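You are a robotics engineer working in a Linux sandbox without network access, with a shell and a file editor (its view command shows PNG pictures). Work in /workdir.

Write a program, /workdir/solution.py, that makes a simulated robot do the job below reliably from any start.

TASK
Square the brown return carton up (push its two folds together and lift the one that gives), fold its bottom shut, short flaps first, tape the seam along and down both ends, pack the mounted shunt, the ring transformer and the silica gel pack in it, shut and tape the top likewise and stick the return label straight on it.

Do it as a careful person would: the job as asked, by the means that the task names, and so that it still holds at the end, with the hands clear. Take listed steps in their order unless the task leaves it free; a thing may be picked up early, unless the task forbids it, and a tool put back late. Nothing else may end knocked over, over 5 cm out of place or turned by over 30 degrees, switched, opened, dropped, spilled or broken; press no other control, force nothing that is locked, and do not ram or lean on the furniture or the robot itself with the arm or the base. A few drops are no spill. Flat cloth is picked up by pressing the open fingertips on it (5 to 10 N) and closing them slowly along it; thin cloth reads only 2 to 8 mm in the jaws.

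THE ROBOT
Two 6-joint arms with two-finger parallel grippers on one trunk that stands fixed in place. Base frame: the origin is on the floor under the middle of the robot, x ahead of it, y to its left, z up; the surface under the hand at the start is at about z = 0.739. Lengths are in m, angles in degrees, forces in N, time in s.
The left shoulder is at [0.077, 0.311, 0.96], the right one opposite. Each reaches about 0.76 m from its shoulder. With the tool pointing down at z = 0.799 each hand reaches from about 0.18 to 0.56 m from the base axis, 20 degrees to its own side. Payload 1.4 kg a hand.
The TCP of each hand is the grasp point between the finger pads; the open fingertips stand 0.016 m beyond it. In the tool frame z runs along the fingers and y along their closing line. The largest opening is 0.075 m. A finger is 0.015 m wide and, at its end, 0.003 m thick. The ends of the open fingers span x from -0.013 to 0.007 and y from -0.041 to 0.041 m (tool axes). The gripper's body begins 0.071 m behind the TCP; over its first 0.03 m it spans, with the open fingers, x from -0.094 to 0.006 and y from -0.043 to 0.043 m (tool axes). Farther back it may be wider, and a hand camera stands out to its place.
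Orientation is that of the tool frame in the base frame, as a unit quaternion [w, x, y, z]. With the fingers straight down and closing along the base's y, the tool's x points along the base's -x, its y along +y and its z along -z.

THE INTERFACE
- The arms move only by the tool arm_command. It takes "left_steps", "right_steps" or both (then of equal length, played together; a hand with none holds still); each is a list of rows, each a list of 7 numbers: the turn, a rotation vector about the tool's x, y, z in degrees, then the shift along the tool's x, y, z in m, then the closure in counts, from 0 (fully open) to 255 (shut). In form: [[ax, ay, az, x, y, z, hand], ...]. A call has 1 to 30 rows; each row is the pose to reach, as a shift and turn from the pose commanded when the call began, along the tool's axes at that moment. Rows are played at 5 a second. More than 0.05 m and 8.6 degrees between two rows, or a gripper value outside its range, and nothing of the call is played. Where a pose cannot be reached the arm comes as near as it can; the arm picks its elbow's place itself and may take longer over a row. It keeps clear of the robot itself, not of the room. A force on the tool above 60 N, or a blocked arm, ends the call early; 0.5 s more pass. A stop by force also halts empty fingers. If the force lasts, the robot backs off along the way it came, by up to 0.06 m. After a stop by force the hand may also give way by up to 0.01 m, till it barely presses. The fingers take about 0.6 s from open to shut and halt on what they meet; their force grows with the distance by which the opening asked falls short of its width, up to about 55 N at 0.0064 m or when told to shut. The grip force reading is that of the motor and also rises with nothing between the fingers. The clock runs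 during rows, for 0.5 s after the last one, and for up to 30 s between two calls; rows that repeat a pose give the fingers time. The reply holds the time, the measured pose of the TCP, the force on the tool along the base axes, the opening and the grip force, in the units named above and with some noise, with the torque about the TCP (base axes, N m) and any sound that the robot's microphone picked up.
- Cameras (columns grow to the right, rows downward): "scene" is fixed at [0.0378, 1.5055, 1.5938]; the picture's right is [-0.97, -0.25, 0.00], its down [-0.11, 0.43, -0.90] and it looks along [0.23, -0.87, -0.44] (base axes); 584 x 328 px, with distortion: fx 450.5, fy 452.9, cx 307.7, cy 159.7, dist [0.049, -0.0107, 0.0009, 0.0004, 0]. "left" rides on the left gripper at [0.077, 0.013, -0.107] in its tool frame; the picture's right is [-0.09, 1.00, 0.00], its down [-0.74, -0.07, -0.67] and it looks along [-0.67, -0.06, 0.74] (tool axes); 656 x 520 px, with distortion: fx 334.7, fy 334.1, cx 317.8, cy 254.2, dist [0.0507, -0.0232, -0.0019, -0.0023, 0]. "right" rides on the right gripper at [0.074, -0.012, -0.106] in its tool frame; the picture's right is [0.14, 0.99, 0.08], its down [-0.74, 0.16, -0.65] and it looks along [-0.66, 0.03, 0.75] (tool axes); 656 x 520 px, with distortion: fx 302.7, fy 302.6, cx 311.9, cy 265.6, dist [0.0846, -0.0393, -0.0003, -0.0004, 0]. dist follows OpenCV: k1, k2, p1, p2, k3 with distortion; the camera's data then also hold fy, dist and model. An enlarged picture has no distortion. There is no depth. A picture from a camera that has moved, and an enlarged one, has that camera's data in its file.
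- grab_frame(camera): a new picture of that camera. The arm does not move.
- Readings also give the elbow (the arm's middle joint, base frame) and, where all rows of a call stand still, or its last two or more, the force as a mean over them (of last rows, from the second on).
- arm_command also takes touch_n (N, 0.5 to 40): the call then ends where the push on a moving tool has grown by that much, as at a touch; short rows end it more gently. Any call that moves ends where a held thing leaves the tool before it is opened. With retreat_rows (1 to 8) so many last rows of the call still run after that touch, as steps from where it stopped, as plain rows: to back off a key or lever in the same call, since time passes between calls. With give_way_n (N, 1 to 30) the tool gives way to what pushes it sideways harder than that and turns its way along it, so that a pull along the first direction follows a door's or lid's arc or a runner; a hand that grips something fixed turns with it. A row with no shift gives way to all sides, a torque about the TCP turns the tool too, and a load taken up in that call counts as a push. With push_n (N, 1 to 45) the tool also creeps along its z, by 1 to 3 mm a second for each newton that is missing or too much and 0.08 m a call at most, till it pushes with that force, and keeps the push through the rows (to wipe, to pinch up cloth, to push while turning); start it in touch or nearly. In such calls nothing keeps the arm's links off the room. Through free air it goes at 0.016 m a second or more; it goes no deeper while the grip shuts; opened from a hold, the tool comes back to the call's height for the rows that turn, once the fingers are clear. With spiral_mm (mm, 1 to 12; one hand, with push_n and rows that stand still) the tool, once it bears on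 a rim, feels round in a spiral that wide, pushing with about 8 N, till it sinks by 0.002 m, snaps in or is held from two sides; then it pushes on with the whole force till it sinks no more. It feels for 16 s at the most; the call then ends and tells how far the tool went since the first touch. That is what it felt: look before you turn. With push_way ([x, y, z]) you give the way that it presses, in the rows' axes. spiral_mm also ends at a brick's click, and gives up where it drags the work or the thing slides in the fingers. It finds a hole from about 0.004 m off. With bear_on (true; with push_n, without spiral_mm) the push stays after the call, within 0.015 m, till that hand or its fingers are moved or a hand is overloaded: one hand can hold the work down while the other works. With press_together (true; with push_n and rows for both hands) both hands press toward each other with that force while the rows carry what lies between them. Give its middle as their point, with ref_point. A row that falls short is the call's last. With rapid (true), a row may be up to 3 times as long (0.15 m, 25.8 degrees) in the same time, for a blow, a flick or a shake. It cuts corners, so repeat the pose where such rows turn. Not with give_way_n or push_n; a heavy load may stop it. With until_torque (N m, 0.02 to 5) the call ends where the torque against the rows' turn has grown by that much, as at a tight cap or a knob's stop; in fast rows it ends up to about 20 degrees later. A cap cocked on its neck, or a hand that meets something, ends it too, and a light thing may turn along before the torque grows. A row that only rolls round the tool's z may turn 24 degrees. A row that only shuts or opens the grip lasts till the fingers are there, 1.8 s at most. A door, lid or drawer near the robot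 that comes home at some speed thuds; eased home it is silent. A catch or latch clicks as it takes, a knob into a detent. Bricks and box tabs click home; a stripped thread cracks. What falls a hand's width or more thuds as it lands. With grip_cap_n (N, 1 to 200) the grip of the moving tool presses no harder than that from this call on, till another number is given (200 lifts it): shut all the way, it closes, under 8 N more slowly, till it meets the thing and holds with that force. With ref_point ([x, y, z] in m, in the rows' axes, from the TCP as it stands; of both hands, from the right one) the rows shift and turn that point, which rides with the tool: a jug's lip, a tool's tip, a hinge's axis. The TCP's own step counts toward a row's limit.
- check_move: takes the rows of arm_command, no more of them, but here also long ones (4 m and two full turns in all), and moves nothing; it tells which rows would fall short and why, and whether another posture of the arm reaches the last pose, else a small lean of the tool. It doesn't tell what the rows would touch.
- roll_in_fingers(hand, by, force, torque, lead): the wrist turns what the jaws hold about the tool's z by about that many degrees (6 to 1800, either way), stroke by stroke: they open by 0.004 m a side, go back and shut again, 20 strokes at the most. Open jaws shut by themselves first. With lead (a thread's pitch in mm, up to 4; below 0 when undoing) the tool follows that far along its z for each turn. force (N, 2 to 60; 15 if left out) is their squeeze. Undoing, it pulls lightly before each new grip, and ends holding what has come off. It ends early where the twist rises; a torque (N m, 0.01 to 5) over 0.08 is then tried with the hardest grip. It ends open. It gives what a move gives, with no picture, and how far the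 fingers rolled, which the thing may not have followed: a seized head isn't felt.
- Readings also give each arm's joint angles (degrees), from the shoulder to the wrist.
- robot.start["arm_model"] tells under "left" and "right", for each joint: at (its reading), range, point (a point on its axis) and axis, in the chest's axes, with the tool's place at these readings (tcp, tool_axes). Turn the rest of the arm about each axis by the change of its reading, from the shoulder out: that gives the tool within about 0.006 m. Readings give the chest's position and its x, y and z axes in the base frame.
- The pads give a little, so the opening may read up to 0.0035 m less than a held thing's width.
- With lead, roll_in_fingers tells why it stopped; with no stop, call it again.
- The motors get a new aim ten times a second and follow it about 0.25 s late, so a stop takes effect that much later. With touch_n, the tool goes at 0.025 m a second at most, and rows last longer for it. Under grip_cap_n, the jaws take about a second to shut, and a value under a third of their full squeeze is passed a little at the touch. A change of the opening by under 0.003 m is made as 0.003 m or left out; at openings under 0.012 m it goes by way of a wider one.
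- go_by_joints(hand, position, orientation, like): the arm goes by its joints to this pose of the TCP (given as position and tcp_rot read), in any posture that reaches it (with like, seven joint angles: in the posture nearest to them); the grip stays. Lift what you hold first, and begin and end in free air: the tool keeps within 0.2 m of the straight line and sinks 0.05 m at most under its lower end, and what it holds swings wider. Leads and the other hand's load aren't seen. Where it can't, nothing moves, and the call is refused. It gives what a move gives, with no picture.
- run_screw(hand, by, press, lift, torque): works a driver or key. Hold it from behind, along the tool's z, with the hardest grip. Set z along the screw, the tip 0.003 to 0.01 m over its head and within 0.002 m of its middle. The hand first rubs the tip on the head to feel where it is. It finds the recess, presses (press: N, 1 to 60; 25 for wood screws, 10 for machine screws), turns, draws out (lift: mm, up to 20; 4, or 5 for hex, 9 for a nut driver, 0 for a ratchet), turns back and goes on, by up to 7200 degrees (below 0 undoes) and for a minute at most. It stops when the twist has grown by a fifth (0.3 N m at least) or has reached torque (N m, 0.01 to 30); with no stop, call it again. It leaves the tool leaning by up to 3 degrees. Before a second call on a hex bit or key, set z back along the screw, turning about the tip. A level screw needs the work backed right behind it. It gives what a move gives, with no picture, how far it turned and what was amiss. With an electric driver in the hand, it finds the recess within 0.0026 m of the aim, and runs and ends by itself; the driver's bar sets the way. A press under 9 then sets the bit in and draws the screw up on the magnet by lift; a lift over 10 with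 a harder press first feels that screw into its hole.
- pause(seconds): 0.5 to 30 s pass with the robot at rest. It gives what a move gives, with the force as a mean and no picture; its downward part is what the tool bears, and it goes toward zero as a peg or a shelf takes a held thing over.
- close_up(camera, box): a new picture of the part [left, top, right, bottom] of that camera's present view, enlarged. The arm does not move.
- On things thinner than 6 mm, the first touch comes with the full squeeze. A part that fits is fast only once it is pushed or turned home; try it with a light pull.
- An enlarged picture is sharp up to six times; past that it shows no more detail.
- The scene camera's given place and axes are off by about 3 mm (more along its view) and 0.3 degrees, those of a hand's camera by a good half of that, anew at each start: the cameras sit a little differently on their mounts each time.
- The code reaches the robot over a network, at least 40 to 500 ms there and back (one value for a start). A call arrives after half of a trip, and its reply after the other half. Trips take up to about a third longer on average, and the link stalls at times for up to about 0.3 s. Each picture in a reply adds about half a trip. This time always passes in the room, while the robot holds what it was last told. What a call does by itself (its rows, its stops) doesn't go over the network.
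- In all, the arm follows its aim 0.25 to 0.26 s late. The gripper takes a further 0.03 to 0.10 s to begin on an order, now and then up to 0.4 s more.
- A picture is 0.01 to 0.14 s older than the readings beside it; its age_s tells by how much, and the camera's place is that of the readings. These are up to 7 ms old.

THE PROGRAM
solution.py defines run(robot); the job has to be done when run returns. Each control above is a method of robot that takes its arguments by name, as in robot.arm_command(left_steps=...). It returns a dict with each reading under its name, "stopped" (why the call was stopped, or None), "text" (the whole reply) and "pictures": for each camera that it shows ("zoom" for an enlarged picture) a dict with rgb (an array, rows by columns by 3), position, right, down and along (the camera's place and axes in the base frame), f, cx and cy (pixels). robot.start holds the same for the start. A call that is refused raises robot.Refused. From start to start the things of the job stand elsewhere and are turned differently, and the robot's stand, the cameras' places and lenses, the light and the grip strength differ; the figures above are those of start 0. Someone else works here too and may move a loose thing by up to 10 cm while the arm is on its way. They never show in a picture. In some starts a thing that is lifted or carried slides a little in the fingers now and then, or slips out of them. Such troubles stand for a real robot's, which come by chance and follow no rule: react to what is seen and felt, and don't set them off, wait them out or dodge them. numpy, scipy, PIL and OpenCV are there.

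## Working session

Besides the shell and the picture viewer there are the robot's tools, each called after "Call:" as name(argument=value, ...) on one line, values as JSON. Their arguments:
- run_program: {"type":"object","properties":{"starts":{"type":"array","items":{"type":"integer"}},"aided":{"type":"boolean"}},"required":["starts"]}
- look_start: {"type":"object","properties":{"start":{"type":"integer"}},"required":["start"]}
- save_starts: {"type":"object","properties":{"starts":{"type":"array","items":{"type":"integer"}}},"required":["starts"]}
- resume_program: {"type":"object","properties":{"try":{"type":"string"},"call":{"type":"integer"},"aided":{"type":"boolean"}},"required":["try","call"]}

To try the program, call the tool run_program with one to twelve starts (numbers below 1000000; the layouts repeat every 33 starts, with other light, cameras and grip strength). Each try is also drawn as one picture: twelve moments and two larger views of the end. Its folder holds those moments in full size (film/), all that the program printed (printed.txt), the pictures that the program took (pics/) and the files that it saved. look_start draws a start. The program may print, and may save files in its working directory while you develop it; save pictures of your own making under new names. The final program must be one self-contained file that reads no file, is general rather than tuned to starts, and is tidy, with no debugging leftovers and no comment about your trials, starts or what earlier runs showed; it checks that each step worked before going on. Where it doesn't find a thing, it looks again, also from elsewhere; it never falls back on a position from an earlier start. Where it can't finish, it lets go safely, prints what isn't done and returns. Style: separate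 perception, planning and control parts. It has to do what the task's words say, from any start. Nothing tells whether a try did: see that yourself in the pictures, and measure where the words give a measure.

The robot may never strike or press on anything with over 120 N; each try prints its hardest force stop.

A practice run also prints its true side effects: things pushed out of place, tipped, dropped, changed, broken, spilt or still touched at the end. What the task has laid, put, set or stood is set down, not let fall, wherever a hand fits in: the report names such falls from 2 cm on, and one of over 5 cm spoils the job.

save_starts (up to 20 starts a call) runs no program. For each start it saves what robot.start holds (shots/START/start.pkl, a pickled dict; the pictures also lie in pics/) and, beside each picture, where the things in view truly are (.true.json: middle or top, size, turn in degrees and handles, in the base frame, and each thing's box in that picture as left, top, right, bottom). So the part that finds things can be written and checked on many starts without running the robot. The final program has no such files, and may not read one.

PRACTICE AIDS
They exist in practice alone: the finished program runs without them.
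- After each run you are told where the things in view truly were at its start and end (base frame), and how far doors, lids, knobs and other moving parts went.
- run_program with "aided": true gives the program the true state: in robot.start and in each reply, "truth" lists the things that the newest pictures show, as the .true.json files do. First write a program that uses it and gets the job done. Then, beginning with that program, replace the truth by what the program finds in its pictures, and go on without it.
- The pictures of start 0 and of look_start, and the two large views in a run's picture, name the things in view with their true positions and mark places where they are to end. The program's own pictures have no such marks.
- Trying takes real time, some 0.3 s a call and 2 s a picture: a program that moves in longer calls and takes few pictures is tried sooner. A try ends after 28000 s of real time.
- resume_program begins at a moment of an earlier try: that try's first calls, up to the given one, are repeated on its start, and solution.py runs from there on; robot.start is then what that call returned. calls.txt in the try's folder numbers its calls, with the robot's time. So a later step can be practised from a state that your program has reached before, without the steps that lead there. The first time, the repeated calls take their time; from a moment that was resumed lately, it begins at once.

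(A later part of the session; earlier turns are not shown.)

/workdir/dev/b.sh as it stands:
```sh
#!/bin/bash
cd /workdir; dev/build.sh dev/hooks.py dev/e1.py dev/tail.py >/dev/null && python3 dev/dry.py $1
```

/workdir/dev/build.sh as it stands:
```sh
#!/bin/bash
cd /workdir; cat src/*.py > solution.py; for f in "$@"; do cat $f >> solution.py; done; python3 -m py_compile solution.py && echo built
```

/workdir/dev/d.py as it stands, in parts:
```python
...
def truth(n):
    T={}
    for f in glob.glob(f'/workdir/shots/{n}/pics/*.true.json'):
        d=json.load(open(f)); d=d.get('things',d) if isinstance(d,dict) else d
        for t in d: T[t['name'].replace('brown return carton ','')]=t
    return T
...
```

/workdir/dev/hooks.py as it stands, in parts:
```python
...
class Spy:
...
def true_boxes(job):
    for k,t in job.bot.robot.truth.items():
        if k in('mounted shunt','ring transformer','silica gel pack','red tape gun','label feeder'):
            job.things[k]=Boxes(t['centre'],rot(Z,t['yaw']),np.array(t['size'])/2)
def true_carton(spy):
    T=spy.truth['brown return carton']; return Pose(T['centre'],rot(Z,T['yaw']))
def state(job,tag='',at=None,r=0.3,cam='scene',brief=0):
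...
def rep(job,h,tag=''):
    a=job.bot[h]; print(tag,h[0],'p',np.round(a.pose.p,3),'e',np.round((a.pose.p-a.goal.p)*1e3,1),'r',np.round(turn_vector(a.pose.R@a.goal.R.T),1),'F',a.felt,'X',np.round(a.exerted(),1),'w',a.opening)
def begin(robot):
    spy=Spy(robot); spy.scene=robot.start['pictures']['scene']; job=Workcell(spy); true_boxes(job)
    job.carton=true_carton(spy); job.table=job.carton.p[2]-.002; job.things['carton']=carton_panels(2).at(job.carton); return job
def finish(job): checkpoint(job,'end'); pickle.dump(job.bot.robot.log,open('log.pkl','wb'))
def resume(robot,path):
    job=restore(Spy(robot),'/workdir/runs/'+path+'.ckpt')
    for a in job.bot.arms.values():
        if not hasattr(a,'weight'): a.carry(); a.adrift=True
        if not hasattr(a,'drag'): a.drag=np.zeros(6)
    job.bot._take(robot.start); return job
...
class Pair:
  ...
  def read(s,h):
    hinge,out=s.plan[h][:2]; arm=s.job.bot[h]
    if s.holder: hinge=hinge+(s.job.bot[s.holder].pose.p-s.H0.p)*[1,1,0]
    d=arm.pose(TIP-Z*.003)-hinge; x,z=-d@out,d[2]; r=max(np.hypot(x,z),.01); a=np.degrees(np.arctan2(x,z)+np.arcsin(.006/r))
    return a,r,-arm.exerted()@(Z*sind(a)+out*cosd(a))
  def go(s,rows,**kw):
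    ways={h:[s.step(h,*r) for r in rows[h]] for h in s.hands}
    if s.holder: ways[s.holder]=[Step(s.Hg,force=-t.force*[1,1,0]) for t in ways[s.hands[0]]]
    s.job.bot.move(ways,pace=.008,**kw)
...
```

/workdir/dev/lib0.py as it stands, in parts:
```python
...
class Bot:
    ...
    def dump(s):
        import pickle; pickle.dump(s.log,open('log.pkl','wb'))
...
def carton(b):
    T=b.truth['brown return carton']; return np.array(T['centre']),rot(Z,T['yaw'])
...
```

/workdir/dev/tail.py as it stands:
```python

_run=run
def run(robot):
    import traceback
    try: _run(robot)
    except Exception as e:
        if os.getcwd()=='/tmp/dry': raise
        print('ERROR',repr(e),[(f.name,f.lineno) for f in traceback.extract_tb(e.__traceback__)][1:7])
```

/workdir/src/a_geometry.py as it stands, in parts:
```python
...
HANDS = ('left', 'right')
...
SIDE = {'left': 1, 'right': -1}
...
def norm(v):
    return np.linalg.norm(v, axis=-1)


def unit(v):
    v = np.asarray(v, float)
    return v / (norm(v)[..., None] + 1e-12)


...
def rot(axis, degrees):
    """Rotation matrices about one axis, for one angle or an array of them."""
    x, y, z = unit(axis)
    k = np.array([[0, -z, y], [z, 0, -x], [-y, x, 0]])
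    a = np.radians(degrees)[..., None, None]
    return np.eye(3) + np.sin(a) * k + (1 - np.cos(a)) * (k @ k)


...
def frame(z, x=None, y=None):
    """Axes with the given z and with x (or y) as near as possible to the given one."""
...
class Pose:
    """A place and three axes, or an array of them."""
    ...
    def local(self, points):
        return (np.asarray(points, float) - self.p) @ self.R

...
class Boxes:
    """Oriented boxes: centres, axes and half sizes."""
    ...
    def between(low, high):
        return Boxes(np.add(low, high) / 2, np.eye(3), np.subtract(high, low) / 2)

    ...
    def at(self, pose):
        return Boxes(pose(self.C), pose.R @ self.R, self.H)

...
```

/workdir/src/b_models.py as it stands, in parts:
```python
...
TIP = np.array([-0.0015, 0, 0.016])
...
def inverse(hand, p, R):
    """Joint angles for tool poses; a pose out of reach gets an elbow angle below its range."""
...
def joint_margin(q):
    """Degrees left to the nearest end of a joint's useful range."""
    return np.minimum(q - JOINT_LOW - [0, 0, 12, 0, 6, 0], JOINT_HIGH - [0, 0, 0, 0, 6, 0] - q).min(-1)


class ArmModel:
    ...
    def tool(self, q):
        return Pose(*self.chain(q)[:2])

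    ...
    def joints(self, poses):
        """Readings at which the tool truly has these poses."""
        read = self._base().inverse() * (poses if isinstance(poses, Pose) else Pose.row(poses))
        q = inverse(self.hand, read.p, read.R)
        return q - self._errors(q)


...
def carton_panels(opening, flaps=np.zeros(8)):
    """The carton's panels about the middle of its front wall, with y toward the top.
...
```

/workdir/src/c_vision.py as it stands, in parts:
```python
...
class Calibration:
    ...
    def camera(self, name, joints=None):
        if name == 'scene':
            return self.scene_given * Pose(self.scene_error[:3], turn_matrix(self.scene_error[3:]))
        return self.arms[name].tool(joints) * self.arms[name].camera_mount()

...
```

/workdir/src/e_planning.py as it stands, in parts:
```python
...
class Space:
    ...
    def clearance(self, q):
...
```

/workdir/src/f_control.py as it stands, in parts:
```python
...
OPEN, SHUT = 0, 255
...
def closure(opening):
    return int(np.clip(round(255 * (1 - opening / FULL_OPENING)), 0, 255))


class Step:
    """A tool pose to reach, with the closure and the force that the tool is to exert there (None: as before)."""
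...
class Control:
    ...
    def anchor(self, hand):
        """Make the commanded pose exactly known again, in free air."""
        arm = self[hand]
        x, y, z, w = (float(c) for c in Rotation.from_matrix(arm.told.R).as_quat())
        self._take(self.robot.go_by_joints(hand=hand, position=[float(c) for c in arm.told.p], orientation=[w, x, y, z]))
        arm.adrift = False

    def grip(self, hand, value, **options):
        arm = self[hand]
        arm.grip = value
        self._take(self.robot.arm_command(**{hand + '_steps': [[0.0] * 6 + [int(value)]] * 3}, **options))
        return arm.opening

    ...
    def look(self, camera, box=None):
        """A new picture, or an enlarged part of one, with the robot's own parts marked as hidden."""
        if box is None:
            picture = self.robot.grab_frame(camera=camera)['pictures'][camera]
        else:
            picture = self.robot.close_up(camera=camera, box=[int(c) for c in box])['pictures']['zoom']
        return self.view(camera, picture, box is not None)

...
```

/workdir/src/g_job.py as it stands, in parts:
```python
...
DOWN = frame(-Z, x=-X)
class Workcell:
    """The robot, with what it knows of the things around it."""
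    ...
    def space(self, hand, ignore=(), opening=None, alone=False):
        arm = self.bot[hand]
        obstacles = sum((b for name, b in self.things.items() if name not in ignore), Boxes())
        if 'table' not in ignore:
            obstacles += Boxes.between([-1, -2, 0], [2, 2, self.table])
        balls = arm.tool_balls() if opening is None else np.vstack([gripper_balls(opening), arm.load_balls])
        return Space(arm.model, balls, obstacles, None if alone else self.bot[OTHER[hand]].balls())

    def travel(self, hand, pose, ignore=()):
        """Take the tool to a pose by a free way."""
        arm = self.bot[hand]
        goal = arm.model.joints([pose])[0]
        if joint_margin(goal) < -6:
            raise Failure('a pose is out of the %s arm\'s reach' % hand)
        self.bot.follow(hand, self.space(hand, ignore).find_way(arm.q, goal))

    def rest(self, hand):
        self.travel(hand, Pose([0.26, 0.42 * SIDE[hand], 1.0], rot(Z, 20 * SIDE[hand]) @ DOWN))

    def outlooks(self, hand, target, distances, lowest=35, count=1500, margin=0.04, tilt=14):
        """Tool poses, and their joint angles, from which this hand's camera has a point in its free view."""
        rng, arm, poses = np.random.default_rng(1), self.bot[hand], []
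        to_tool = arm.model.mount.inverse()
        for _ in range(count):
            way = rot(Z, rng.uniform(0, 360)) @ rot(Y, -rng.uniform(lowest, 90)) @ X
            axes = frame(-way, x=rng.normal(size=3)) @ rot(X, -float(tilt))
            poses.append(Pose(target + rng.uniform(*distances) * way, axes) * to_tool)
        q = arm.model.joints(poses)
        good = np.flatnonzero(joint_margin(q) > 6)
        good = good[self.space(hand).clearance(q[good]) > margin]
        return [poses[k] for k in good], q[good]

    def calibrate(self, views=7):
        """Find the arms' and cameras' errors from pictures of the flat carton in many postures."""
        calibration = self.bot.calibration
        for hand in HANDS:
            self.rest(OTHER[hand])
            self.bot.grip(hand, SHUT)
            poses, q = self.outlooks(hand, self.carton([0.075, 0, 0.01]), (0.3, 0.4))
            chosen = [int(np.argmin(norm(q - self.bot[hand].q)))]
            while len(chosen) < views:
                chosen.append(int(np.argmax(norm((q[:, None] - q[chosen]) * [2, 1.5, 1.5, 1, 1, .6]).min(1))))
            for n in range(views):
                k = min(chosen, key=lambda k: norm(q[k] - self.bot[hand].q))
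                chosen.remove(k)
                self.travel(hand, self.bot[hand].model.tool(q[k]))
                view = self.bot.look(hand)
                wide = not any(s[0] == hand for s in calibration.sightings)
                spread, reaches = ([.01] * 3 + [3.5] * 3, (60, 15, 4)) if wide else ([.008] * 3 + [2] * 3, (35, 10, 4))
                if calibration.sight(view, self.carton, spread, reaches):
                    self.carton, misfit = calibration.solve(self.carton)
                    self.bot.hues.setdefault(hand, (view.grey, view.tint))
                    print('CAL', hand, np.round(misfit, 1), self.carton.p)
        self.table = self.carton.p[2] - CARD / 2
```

```bash
cd /workdir && cat dev/up.py; ls runs/058_start9/pics | grep png | tail -12; python3 dev/up.py 4 .45 '*zoom*' 3
```

```text
# montage of the last run's pictures, each turned so that world z is up
exec(open('/workdir/dev/d.py').read())
d=sorted(glob.glob('/workdir/runs/*'))[-1]; ims=[]
for f in sorted(glob.glob(d+'/pics/*%s*.png'%sys.argv[3]))[int(sys.argv[4]) if len(sys.argv)>4 else 0:]:
    c=load(f); a=np.degrees(np.arctan2(c['right'][2],-c['down'][2])); h,w=c['rgb'].shape[:2]
    im=cv2.warpAffine(c['rgb'],cv2.getRotationMatrix2D((w/2,h/2),a,1),(w,h)); cv2.putText(im,f.split('/')[-1],(3,22),0,.8,(255,255,0),2); ims.append(im)
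mont(ims,int(sys.argv[1]),float(sys.argv[2]))
374_zoom.png
381_zoom.png
383_zoom.png
388_zoom.png
391_zoom.png
393_zoom.png
395_zoom.png
397_zoom.png
400_zoom.png
402_zoom.png
404_zoom.png
```

View /workdir/dev/m.png

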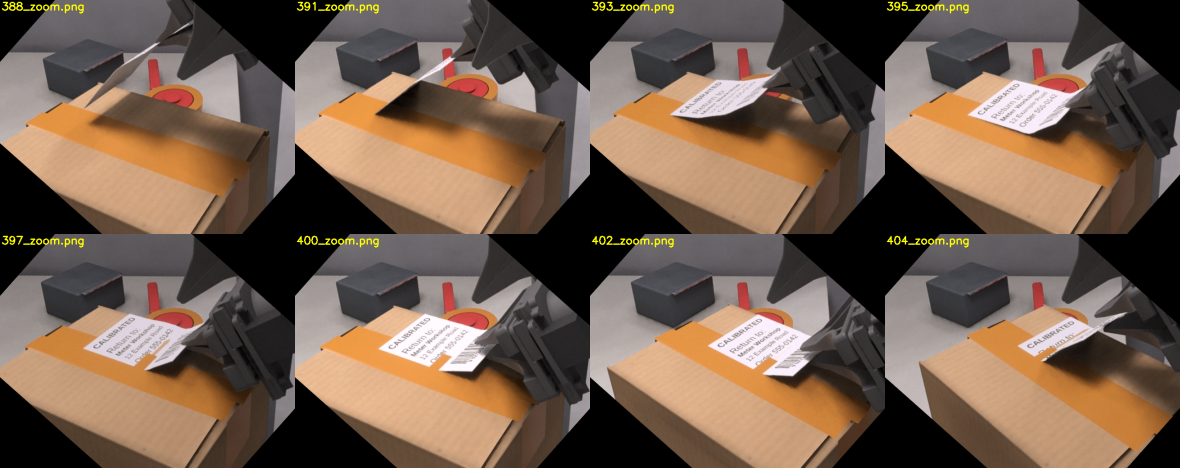

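```bash
cd /workdir && cat > dev/e1.py <<'E'
def run(robot):
    job=resume(robot,'058_start9/laid'); b=job.bot; spy=b.robot; h='right'; a=b[h]; L=job.L
    def show(t,at,r=.13,cam='left'):
        state(job,t,at=at,r=r,cam=cam,brief=1); T=spy.fresh.get('return label',{}); print(); print({k:v for k,v in T.items() if k not in('name','box','size')},spy.heard,L.local(job.gauge(T['centre'])) if T else ''); spy.heard=[]; rep(job,h)
    G=lambda e,y=0,z=0,w=0:L*Pose([0,y-.043,z],rot(X,-e)@rot(Z,15.)@frame(Y,y=Z)@rot(Z,180.))*Pose(-TIP-Y*w/2)
    b.go(h,G(35,.002,.018),G(85,.012,.018),pace=.01); show('steep',L.p+Z*.02)
    b.go(h,*[Step(G(85,.012,.016,w),grip=closure(w)) for w in(.01,.02,.03,.04,.05)],pace=.01); show('open',L.p+Z*.02)
    for y in(0,-.01,-.025):
        b.go(h,G(85,y,.01,.05),pace=.004); show(str(y),L.p+Z*.02)
    b.go(h,G(85,-.03,.05,.05),pace=.006); show('up',L.p+Z*.02)
    finish(job)
E
dev/b.sh
```

```text
DRY OK t=14
```

Call:
resume_program(try="058_start9", call=339, aided=true)

```text
start 9: the program ran to its end; ended at 752 s after 13 calls; force stops 0; side effects: none; picture: runs/059_start9/film.png
truly, at the start (base frame, m): brown return carton middle [0.489, 0.125, 0.747], turned -80.0 degrees; mounted shunt middle [0.491, 0.417, 0.76], turned -88.0 degrees; brown return carton inside top [0.441, 0.117, 0.824], turned -80.0 degrees; ring transformer middle [0.707, 0.185, 0.764], turned -98.0 degrees; silica gel pack middle [0.705, 0.329, 0.761], turned 49.0 degrees; return label middle [0.583, -0.429, 0.821], turned -127.0 degrees; brown return carton back bottom flap middle [0.423, -0.038, 0.757], turned to 0.0 degrees (shut 90.0, open 0.0); brown return carton left bottom flap middle [0.395, 0.145, 0.754], turned to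 0.0 degrees (shut 90.0, open 0.0); brown return carton front bottom flap middle [0.397, 0.109, 0.747], turned to 0.0 degrees (shut 90.0, open 0.0); brown return carton back wall middle [0.515, -0.022, 0.757], turned to 178.0 degrees (shut 90.0, open 0.0); brown return carton left wall middle [0.483, 0.16, 0.754], turned to 2.0 degrees (shut 90.0, open 0.0); brown return carton left top flap middle [0.572, 0.175, 0.754], turned to 0.0 degrees (shut 90.0, open 0.0); brown return carton back top flap middle [0.608, -0.006, 0.757], turned to 0.0 degrees (shut 90.0, open 0.0); brown return carton front top flap middle [0.582, 0.142, 0.747], turned to 0.0 degrees (shut 90.0, open 0.0); red tape gun middle [0.594, -0.266, 0.775], turned -14.0 degrees
truly, at the end (base frame, m): brown return carton middle [0.388, -0.054, 0.877], turned -40.0 degrees; mounted shunt middle [0.491, 0.417, 0.76], turned -88.0 degrees; brown return carton inside top [0.437, 0.005, 0.927], turned -40.0 degrees; ring transformer middle [0.707, 0.185, 0.764], turned -98.0 degrees; silica gel pack middle [0.705, 0.329, 0.761], turned 49.0 degrees; return label middle [0.417, -0.029, 0.935], turned -130.0 degrees; brown return carton front bottom flap middle [0.412, -0.025, 0.933], turned to 90.3 degrees (shut 90.0, open 0.0); brown return carton left bottom flap middle [0.382, 0.049, 0.927], turned to 92.6 degrees (shut 90.0, open 0.0); brown return carton back bottom flap middle [0.467, 0.03, 0.933], turned to 90.4 degrees (shut 90.0, open 0.0); brown return carton right bottom flap middle [0.497, -0.044, 0.926], turned to 94.5 degrees (shut 90.0, open 0.0); brown return carton left wall middle [0.354, 0.075, 0.877], turned to 87.5 degrees (shut 90.0, open 0.0); brown return carton back wall middle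 [0.491, 0.059, 0.877], turned to 92.5 degrees (shut 90.0, open 0.0); brown return carton right wall middle [0.525, -0.069, 0.877], turned to 87.5 degrees (shut 90.0, open 0.0); brown return carton front top flap middle [0.388, -0.053, 0.783], turned to 0.9 degrees (shut 90.0, open 0.0); brown return carton left top flap middle [0.354, 0.075, 0.787], turned to 0.0 degrees (shut 90.0, open 0.0); brown return carton back top flap middle [0.491, 0.059, 0.783], turned to 0.3 degrees (shut 90.0, open 0.0)
truly, parts that move: brown return carton back bottom flap turns from 90 (shut) to 0 (open) degrees: 0 at the start, 0 to 90.4 on the way, 90.4 at the end; brown return carton left bottom flap turns from 90 (shut) to 0 (open) degrees: 0 at the start, 0 to 92.7 on the way, 92.6 at the end; brown return carton front bottom flap turns from 90 (shut) to 0 (open) degrees: 0 at the start, 0 to 90.3 on the way, 90.3 at the end; brown return carton back wall turns from 90 (shut) to 0 (open) degrees: 178 at the start, 92.5 to 178 on the way, 92.5 at the end; brown return carton left wall turns from 90 (shut) to 0 (open) degrees: 2 at the start, 2 to 87.5 on the way, 87.5 at the end; brown return carton left top flap turns from 90 (shut) to 0 (open) degrees: 0 at the start, 0 to 0 on the way, 0 at the end; brown return carton back top flap turns from 90 (shut) to 0 (open) degrees: 0 at the start, 0 to 0.3 on the way, 0.3 at the end; brown return carton front top flap turns from 90 (shut) to 0 (open) degrees: 0 at the start, 0 to 1.2 on the way, 0.9 at the end
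STATE steep [0.41, -0.059, 0.877] -32.0 90 Bb=90.4 Fb=90.3 Bt=0.3 Ft=0.9
{'centre': [0.449, -0.04, 0.953], 'yaw': -122.0, 'tilt': 0, 'foot_top_z': [0.934, 0.973]} [] [0.0057 0.016  0.0183]
 r p [ 0.415 -0.025  0.975] e [ 7.  -3.7  8.4] r [-0.2 -2.5 -0.3] F [-6.  -5.7 -1.4] X [-1.2  0.8 -1.7] w 0.0
STATE open [0.409, -0.061, 0.877] -34.0 90 Bb=90.4 Fb=90.3 Bt=0.3 Ft=0.9
{'centre': [0.442, -0.038, 0.951], 'yaw': -124.0, 'tilt': 0, 'foot_top_z': [0.934, 0.967]} [] [0.0077 0.0089 0.0163]
 r p [ 0.424 -0.033  0.971] e [-4.4  1.2  3.8] r [0.6 0.4 0.3] F [-7.5 -4.4 -2.7] X [ 0.7 -0.3 -0.6] w 0.0506
STATE 0 [0.412, -0.063, 0.877] -33.0 90 Bb=90.4 Fb=90.3 Bt=0.3 Ft=0.9
{'centre': [0.44, -0.037, 0.944], 'yaw': -123.0, 'tilt': 0, 'foot_top_z': [0.934, 0.954]} [] [0.0079 0.0067 0.0093]
 r p [ 0.415 -0.027  0.959] e [-3.3  1.  -2.5] r [-0.   0.9  0.3] F [6.7 4.8 2.6] X [ 0.4 -0.1  0.5] w 0.0506
STATE -0.01 [0.407, -0.061, 0.877] -35.0 90 Bb=90.4 Fb=90.3 Bt=0.3 Ft=0.9
{'centre': [0.436, -0.035, 0.944], 'yaw': -125.0, 'tilt': 0, 'foot_top_z': [0.934, 0.953]} [] [0.0083 0.0023 0.0093]
 r p [ 0.411 -0.024  0.958] e [ 1.  -1.1 -2.9] r [-0.2  0.2  0.2] F [7.3 4.9 1.7] X [-0.3  0.   1.2] w 0.0506
STATE -0.025 [0.39, -0.055, 0.877] -40.0 90 Bb=90.4 Fb=90.3 Bt=0.3 Ft=0.9
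{'centre': [0.42, -0.031, 0.944], 'yaw': -130.0, 'tilt': 0, 'foot_top_z': [0.934, 0.953]} [] [ 0.0133 -0.0135  0.0093]
 r p [ 0.398 -0.016  0.959] e [ 0.8 -0.8 -2.3] r [-0.5 -0.  -0.1] F [7.4 4.1 2.3] X [-0.3  0.2  0.5] w 0.0506
STATE up [0.388, -0.054, 0.877] -40.0 90 Bb=90.4 Fb=90.3 Bt=0.3 Ft=0.9
{'centre': [0.417, -0.029, 0.935], 'yaw': -130.0, 'tilt': 0, 'foot_top_z': [0.934, 0.935]} [] [ 0.0131 -0.0171  0.0003]
 r p [ 0.393 -0.014  1.002] e [-0.4 -1.7  1.1] r [ 0.  -0.2  0. ] F [-6.3 -5.8 -4. ] X [-0.2 -0.1  0.7] w 0.0506
CHECKPOINT end call 352 t 752.3
```

```bash
cd /workdir && python3 dev/up.py 3 .5 '*zoom*' 0
```

```text
(no output)
```

View /workdir/dev/m.png

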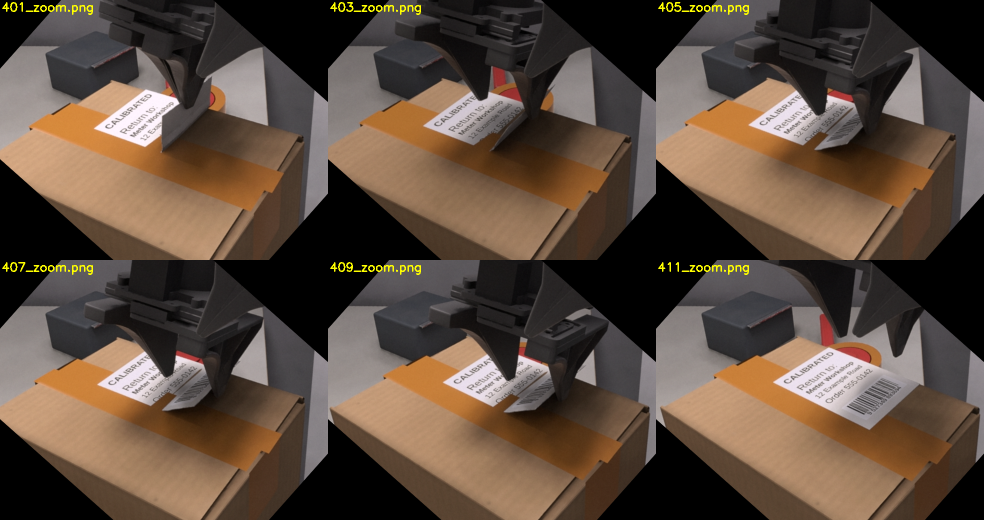

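Call:
save_starts(starts=[100,101,102,103,104,105,106,107,108,109,110,111,112,113,114,115,116,117,118,119])

```text
shots/100: start.pkl, pics/000_scene.true.json, pics/000_right.true.json, pics/000_left.true.json
shots/101: start.pkl, pics/000_scene.true.json, pics/000_right.true.json, pics/000_left.true.json
shots/102: start.pkl, pics/000_scene.true.json, pics/000_right.true.json, pics/000_left.true.json
shots/103: start.pkl, pics/000_scene.true.json, pics/000_right.true.json, pics/000_left.true.json
shots/104: start.pkl, pics/000_scene.true.json, pics/000_right.true.json, pics/000_left.true.json
shots/105: start.pkl, pics/000_scene.true.json, pics/000_right.true.json, pics/000_left.true.json
shots/106: start.pkl, pics/000_scene.true.json, pics/000_right.true.json, pics/000_left.true.json
shots/107: start.pkl, pics/000_scene.true.json, pics/000_right.true.json, pics/000_left.true.json
shots/108: start.pkl, pics/000_scene.true.json, pics/000_right.true.json, pics/000_left.true.json
shots/109: start.pkl, pics/000_scene.true.json, pics/000_right.true.json, pics/000_left.true.json
shots/110: start.pkl, pics/000_scene.true.json, pics/000_right.true.json, pics/000_left.true.json
shots/111: start.pkl, pics/000_scene.true.json, pics/000_right.true.json, pics/000_left.true.json
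shots/112: start.pkl, pics/000_scene.true.json, pics/000_right.true.json, pics/000_left.true.json
shots/113: start.pkl, pics/000_scene.true.json, pics/000_right.true.json, pics/000_left.true.json
shots/114: start.pkl, pics/000_scene.true.json, pics/000_right.true.json, pics/000_left.true.json
shots/115: start.pkl, pics/000_scene.true.json, pics/000_right.true.json, pics/000_left.true.json
shots/116: start.pkl, pics/000_scene.true.json, pics/000_right.true.json, pics/000_left.true.json
shots/117: start.pkl, pics/000_scene.true.json, pics/000_right.true.json, pics/000_left.true.json
shots/118: start.pkl, pics/000_scene.true.json, pics/000_right.true.json, pics/000_left.true.json
shots/119: start.pkl, pics/000_scene.true.json, pics/000_right.true.json, pics/000_left.true.json
```

```bash
cd /workdir && cat > dev/t.py <<'E'
exec(open('/workdir/dev/d.py').read())
import collections
S=collections.defaultdict(list)
for n in list(range(33))+list(range(100,120)):
    T=truth(n)
    for k,t in T.items():
        if 'size' in t and 'flap' not in k and 'wall' not in k: S[k].append([*t['size'],t.get('tilt',0)])
for k,v in S.items(): print(k,len(v),np.min(v,0),np.max(v,0))
for n in range(100,108):
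    A,B=truth(n),truth(n%33)
    print(n,[(k[:5],np.round(np.subtract(A[k]['centre'],B[k]['centre'])[:2],3).tolist(),A[k]['yaw']-B[k]['yaw']) for k in('brown return carton','mounted shunt','ring transformer','silica gel pack','red tape gun','return label') if k in A and k in B])
print(truth(9)['ring transformer'],truth(9)['mounted shunt'])
E
python3 dev/t.py; ls -l --time-style=full-iso runs/058_start9/pics | awk '{print $7,$9}' | tail -4; ls runs | head -20 | tr '\n' ' '
```

```text
brown return carton 49 [0.22  0.111 0.004 0.   ] [0.22  0.111 0.004 0.   ]
mounted shunt 53 [0.116 0.033 0.028 0.   ] [0.135 0.039 0.033 0.   ]
inside 52 [0.208 0.138 0.   ] [0.208 0.138 0.   ]
ring transformer 53 [0.052 0.066 0.033 0.   ] [0.061 0.077 0.039 0.   ]
silica gel pack 53 [0.079 0.048 0.026 0.   ] [0.092 0.056 0.03  0.   ]
red tape gun 50 [0.307 0.125 0.058 0.   ] [0.307 0.125 0.058 0.   ]
return label 50 [0.076 0.114 0.    0.   ] [0.076 0.114 0.    0.   ]
leaflet 2 [0.42  0.193 0.265 0.   ] [0.42  0.193 0.265 0.   ]
100 [('brown', [0.0, 0.0], 0.0), ('mount', [0.0, 0.0], 0.0), ('ring ', [0.0, -0.001], 0.0), ('silic', [0.0, 0.0], 0.0), ('red t', [0.0, 0.0], 0.0), ('retur', [0.0, -0.001], 0.0)]
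101 [('brown', [0.0, 0.0], 0.0), ('mount', [0.0, 0.0], 0.0), ('ring ', [0.0, 0.0], 0.0), ('silic', [0.0, 0.0], 0.0), ('red t', [0.0, 0.0], 0.0), ('retur', [0.0, 0.0], 0.0)]
102 [('brown', [0.0, 0.0], 0.0), ('mount', [0.0, -0.001], 0.0), ('ring ', [0.0, 0.0], 0.0), ('silic', [0.0, 0.0], 0.0), ('red t', [0.0, 0.0], 0.0), ('retur', [0.0, 0.0], 0.0)]
103 [('brown', [0.0, 0.0], 0.0), ('mount', [0.0, 0.0], 0.0), ('ring ', [0.0, 0.0], 0.0), ('silic', [0.0, 0.0], 0.0), ('red t', [0.0, 0.0], 0.0), ('retur', [0.0, 0.0], 0.0)]
104 [('brown', [0.0, 0.0], 0.0), ('mount', [0.0, 0.0], 0.0), ('ring ', [0.0, 0.0], 0.0), ('silic', [0.0, 0.0], 0.0), ('retur', [0.0, 0.0], 0.0)]
105 [('mount', [0.0, 0.0], 0.0), ('ring ', [0.0, 0.0], 0.0), ('silic', [0.0, 0.0], 0.0), ('red t', [0.0, -0.001], 0.0), ('retur', [0.0, 0.0], 0.0)]
106 [('brown', [0.0, 0.0], 0.0), ('mount', [0.0, 0.0], 0.0), ('ring ', [0.0, 0.0], 0.0), ('silic', [0.0, 0.0], 0.0), ('red t', [0.0, 0.0], 0.0), ('retur', [0.0, 0.0], 0.0)]
107 [('brown', [0.0, 0.0], 0.0), ('mount', [0.0, 0.0], 0.0), ('ring ', [0.0, 0.0], 0.0), ('silic', [0.0, 0.0], 0.0), ('red t', [0.0, 0.0], 0.0), ('retur', [0.0, 0.0], 0.0)]
{'name': 'ring transformer', 'centre': [0.707, 0.185, 0.764], 'size': [0.056, 0.072, 0.037], 'yaw': -98.0, 'tilt': 0, 'foot_top_z': [0.746, 0.783], 'box': [315, 337, 344, 372]} {'name': 'mounted shunt', 'centre': [0.491, 0.417, 0.76], 'size': [0.116, 0.033, 0.029], 'yaw': -88.0, 'tilt': 0, 'foot_top_z': [0.746, 0.775], 'box': [444, 249, 521, 275]}
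00:00:00.000000000 402_zoom.json
00:00:00.000000000 402_zoom.png
00:00:00.000000000 404_zoom.json
00:00:00.000000000 404_zoom.png
004_start10 005_start4 006_start1 006_start7 007_start16 008_start17 009_start4 010_start9 011_start9 012_start9 013_start9 014_start9 015_start9 016_start4 016_start7 016_start9 017_start4 017_start7 018_start4 018_start7 
```

```bash
cd /workdir && cat > dev/e1.py <<'E'
def run(robot):
    job=begin(robot); b=job.bot; spy=b.robot; shots=[]; view0=b.view; tag=['']
    def view(camera,picture,enlarged=False):
        shots.append((tag[0],camera,picture,enlarged,{h:(b[h].q,b[h].opening) for h in HANDS},dict(spy.fresh))); return view0(camera,picture,enlarged)
    b.view=view; t0=time.time()
    job.things['wall']=Boxes.between([-1,-1,0],[1,-.55,2])
    for h in HANDS: b.anchor(h); b.grip(h,SHUT)
    for h in HANDS: job.rest(h)
    tag[0]='pre'
    for h in HANDS:
        for a in(25,-10,-45):
            job.travel(h,Pose([.29,(.3+.002*a)*SIDE[h],1.01],rot(Z,float(a*SIDE[h]))@DOWN)); b.look(h)
    tag[0]='cal'; job.calibrate(); job.rest('right'); tag[0]='scene'; b.look('scene')
    for h,names in(('left',('mounted shunt','ring transformer','silica gel pack')),('right',('red tape gun','return label'))):
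        for n in names:
            tag[0]=n; p=np.array(spy.truth[n]['centre']); poses,q=job.outlooks(h,p,(.25,.33),50)
            cams=[P*b[h].model.mount for P in poses]; k=np.argmax([unit(c.p-p)[2] for c in cams]-norm(q-b[h].q)/2000); job.travel(h,poses[k]); b.look(h)
        job.rest(h)
    del b.view; pickle.dump(shots,open('shots.pkl','wb')); print('real',time.time()-t0); finish(job)
E
dev/b.sh 5
```

```text
  File "solution.py", line 1378, in run
    try: _run(robot)
  File "solution.py", line 1371, in run
    cams=[P*b[h].model.mount for P in poses]; k=np.argmax([unit(c.p-p)[2] for c in cams]-norm(q-b[h].q)/2000); job.travel(h,poses[k]); b.look(h)
    return _wrapfunc(a, 'argmax', axis=axis, out=out, **kwds)
    return bound(*args, **kwds)
ValueError: attempt to get argmax of an empty sequence
```

```bash
cd /workdir && python3 - <<'E'
import re
s=open('src/g_job.py').read()
a=s.index('    def outlooks('); b=s.index('    def calibrate(')
s=s[:a]+'''    def outlooks(self, hand, target, distances, lowest=35, count=2500, margin=0.04):
        """Joint angles at which this hand's camera looks at a point, and the lines from there to the camera."""
        model = self.bot[hand].model
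        around, up, far, spin = np.random.default_rng(1).uniform([0, lowest, distances[0], 0], [360, 90, distances[1], 360],
                                                                 (count, 4)).T
        toward = rot(Z, around) @ rot(Y, -up)
        lines = far[:, None] * toward[..., 0]
        cameras = Pose(target + lines, toward @ frame(-X, x=Y) @ rot(Z, spin) @ rot(X, -14.0))
        q = model.joints(cameras * model.mount.inverse())
        good = np.flatnonzero(joint_margin(q) > 6)
        good = good[self.space(hand).clearance(q[good]) > margin]
        return q[good], lines[good]

'''+s[b:]
s=s.replace("poses, q = self.outlooks(hand, self.carton([0.075, 0, 0.01]), (0.3, 0.4))","q, _ = self.outlooks(hand, self.carton([0.075, 0, 0.01]), (0.3, 0.4))")
open('src/g_job.py','w').write(s)
s=open('dev/e1.py').read()
a=s.index("poses,q=job.outlooks"); b=s.index("; b.look(h)\n        job.rest")
s=s[:a]+"q,l=job.outlooks(h,p,(.25,.35),30); k=np.argmax(unit(l)[:,2]-norm(q-b[h].q)/1000); job.travel(h,b[h].model.tool(q[k]))"+s[b:]
open('dev/e1.py','w').write(s)
E
for n in 5 31 0; do dev/b.sh $n; done
```

```text
  File "solution.py", line 1377, in run
    try: _run(robot)
  File "solution.py", line 1370, in run
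    tag[0]=n; p=np.array(spy.truth[n]['centre']); q,l=job.outlooks(h,p,(.25,.35),30); k=np.argmax(unit(l)[:,2]-norm(q-b[h].q)/1000); job.travel(h,b[h].model.tool(q[k])); b.look(h)
KeyError: 'red tape gun'


DRY OK t=141

  File "solution.py", line 1377, in run
    try: _run(robot)
  File "solution.py", line 1370, in run
    tag[0]=n; p=np.array(spy.truth[n]['centre']); q,l=job.outlooks(h,p,(.25,.35),30); k=np.argmax(unit(l)[:,2]-norm(q-b[h].q)/1000); job.travel(h,b[h].model.tool(q[k])); b.look(h)
KeyError: 'return label'
```

```bash
cd /workdir && python3 - <<'E'
s=open('dev/e1.py').read()
s=s.replace("job=begin(robot); b=job.bot; spy=b.robot;","spy=Spy(robot); spy.scene=robot.start['pictures']['scene']; job=Workcell(spy); b=job.bot;")
s=s.replace("    tag[0]='cal';","    true_boxes(job); job.carton=true_carton(spy); job.table=job.carton.p[2]-.002; job.things['carton']=carton_panels(2).at(job.carton)\n    tag[0]='cal';")
open('dev/e1.py','w').write(s)
E
dev/b.sh 31
```

```text
DRY OK t=141
```

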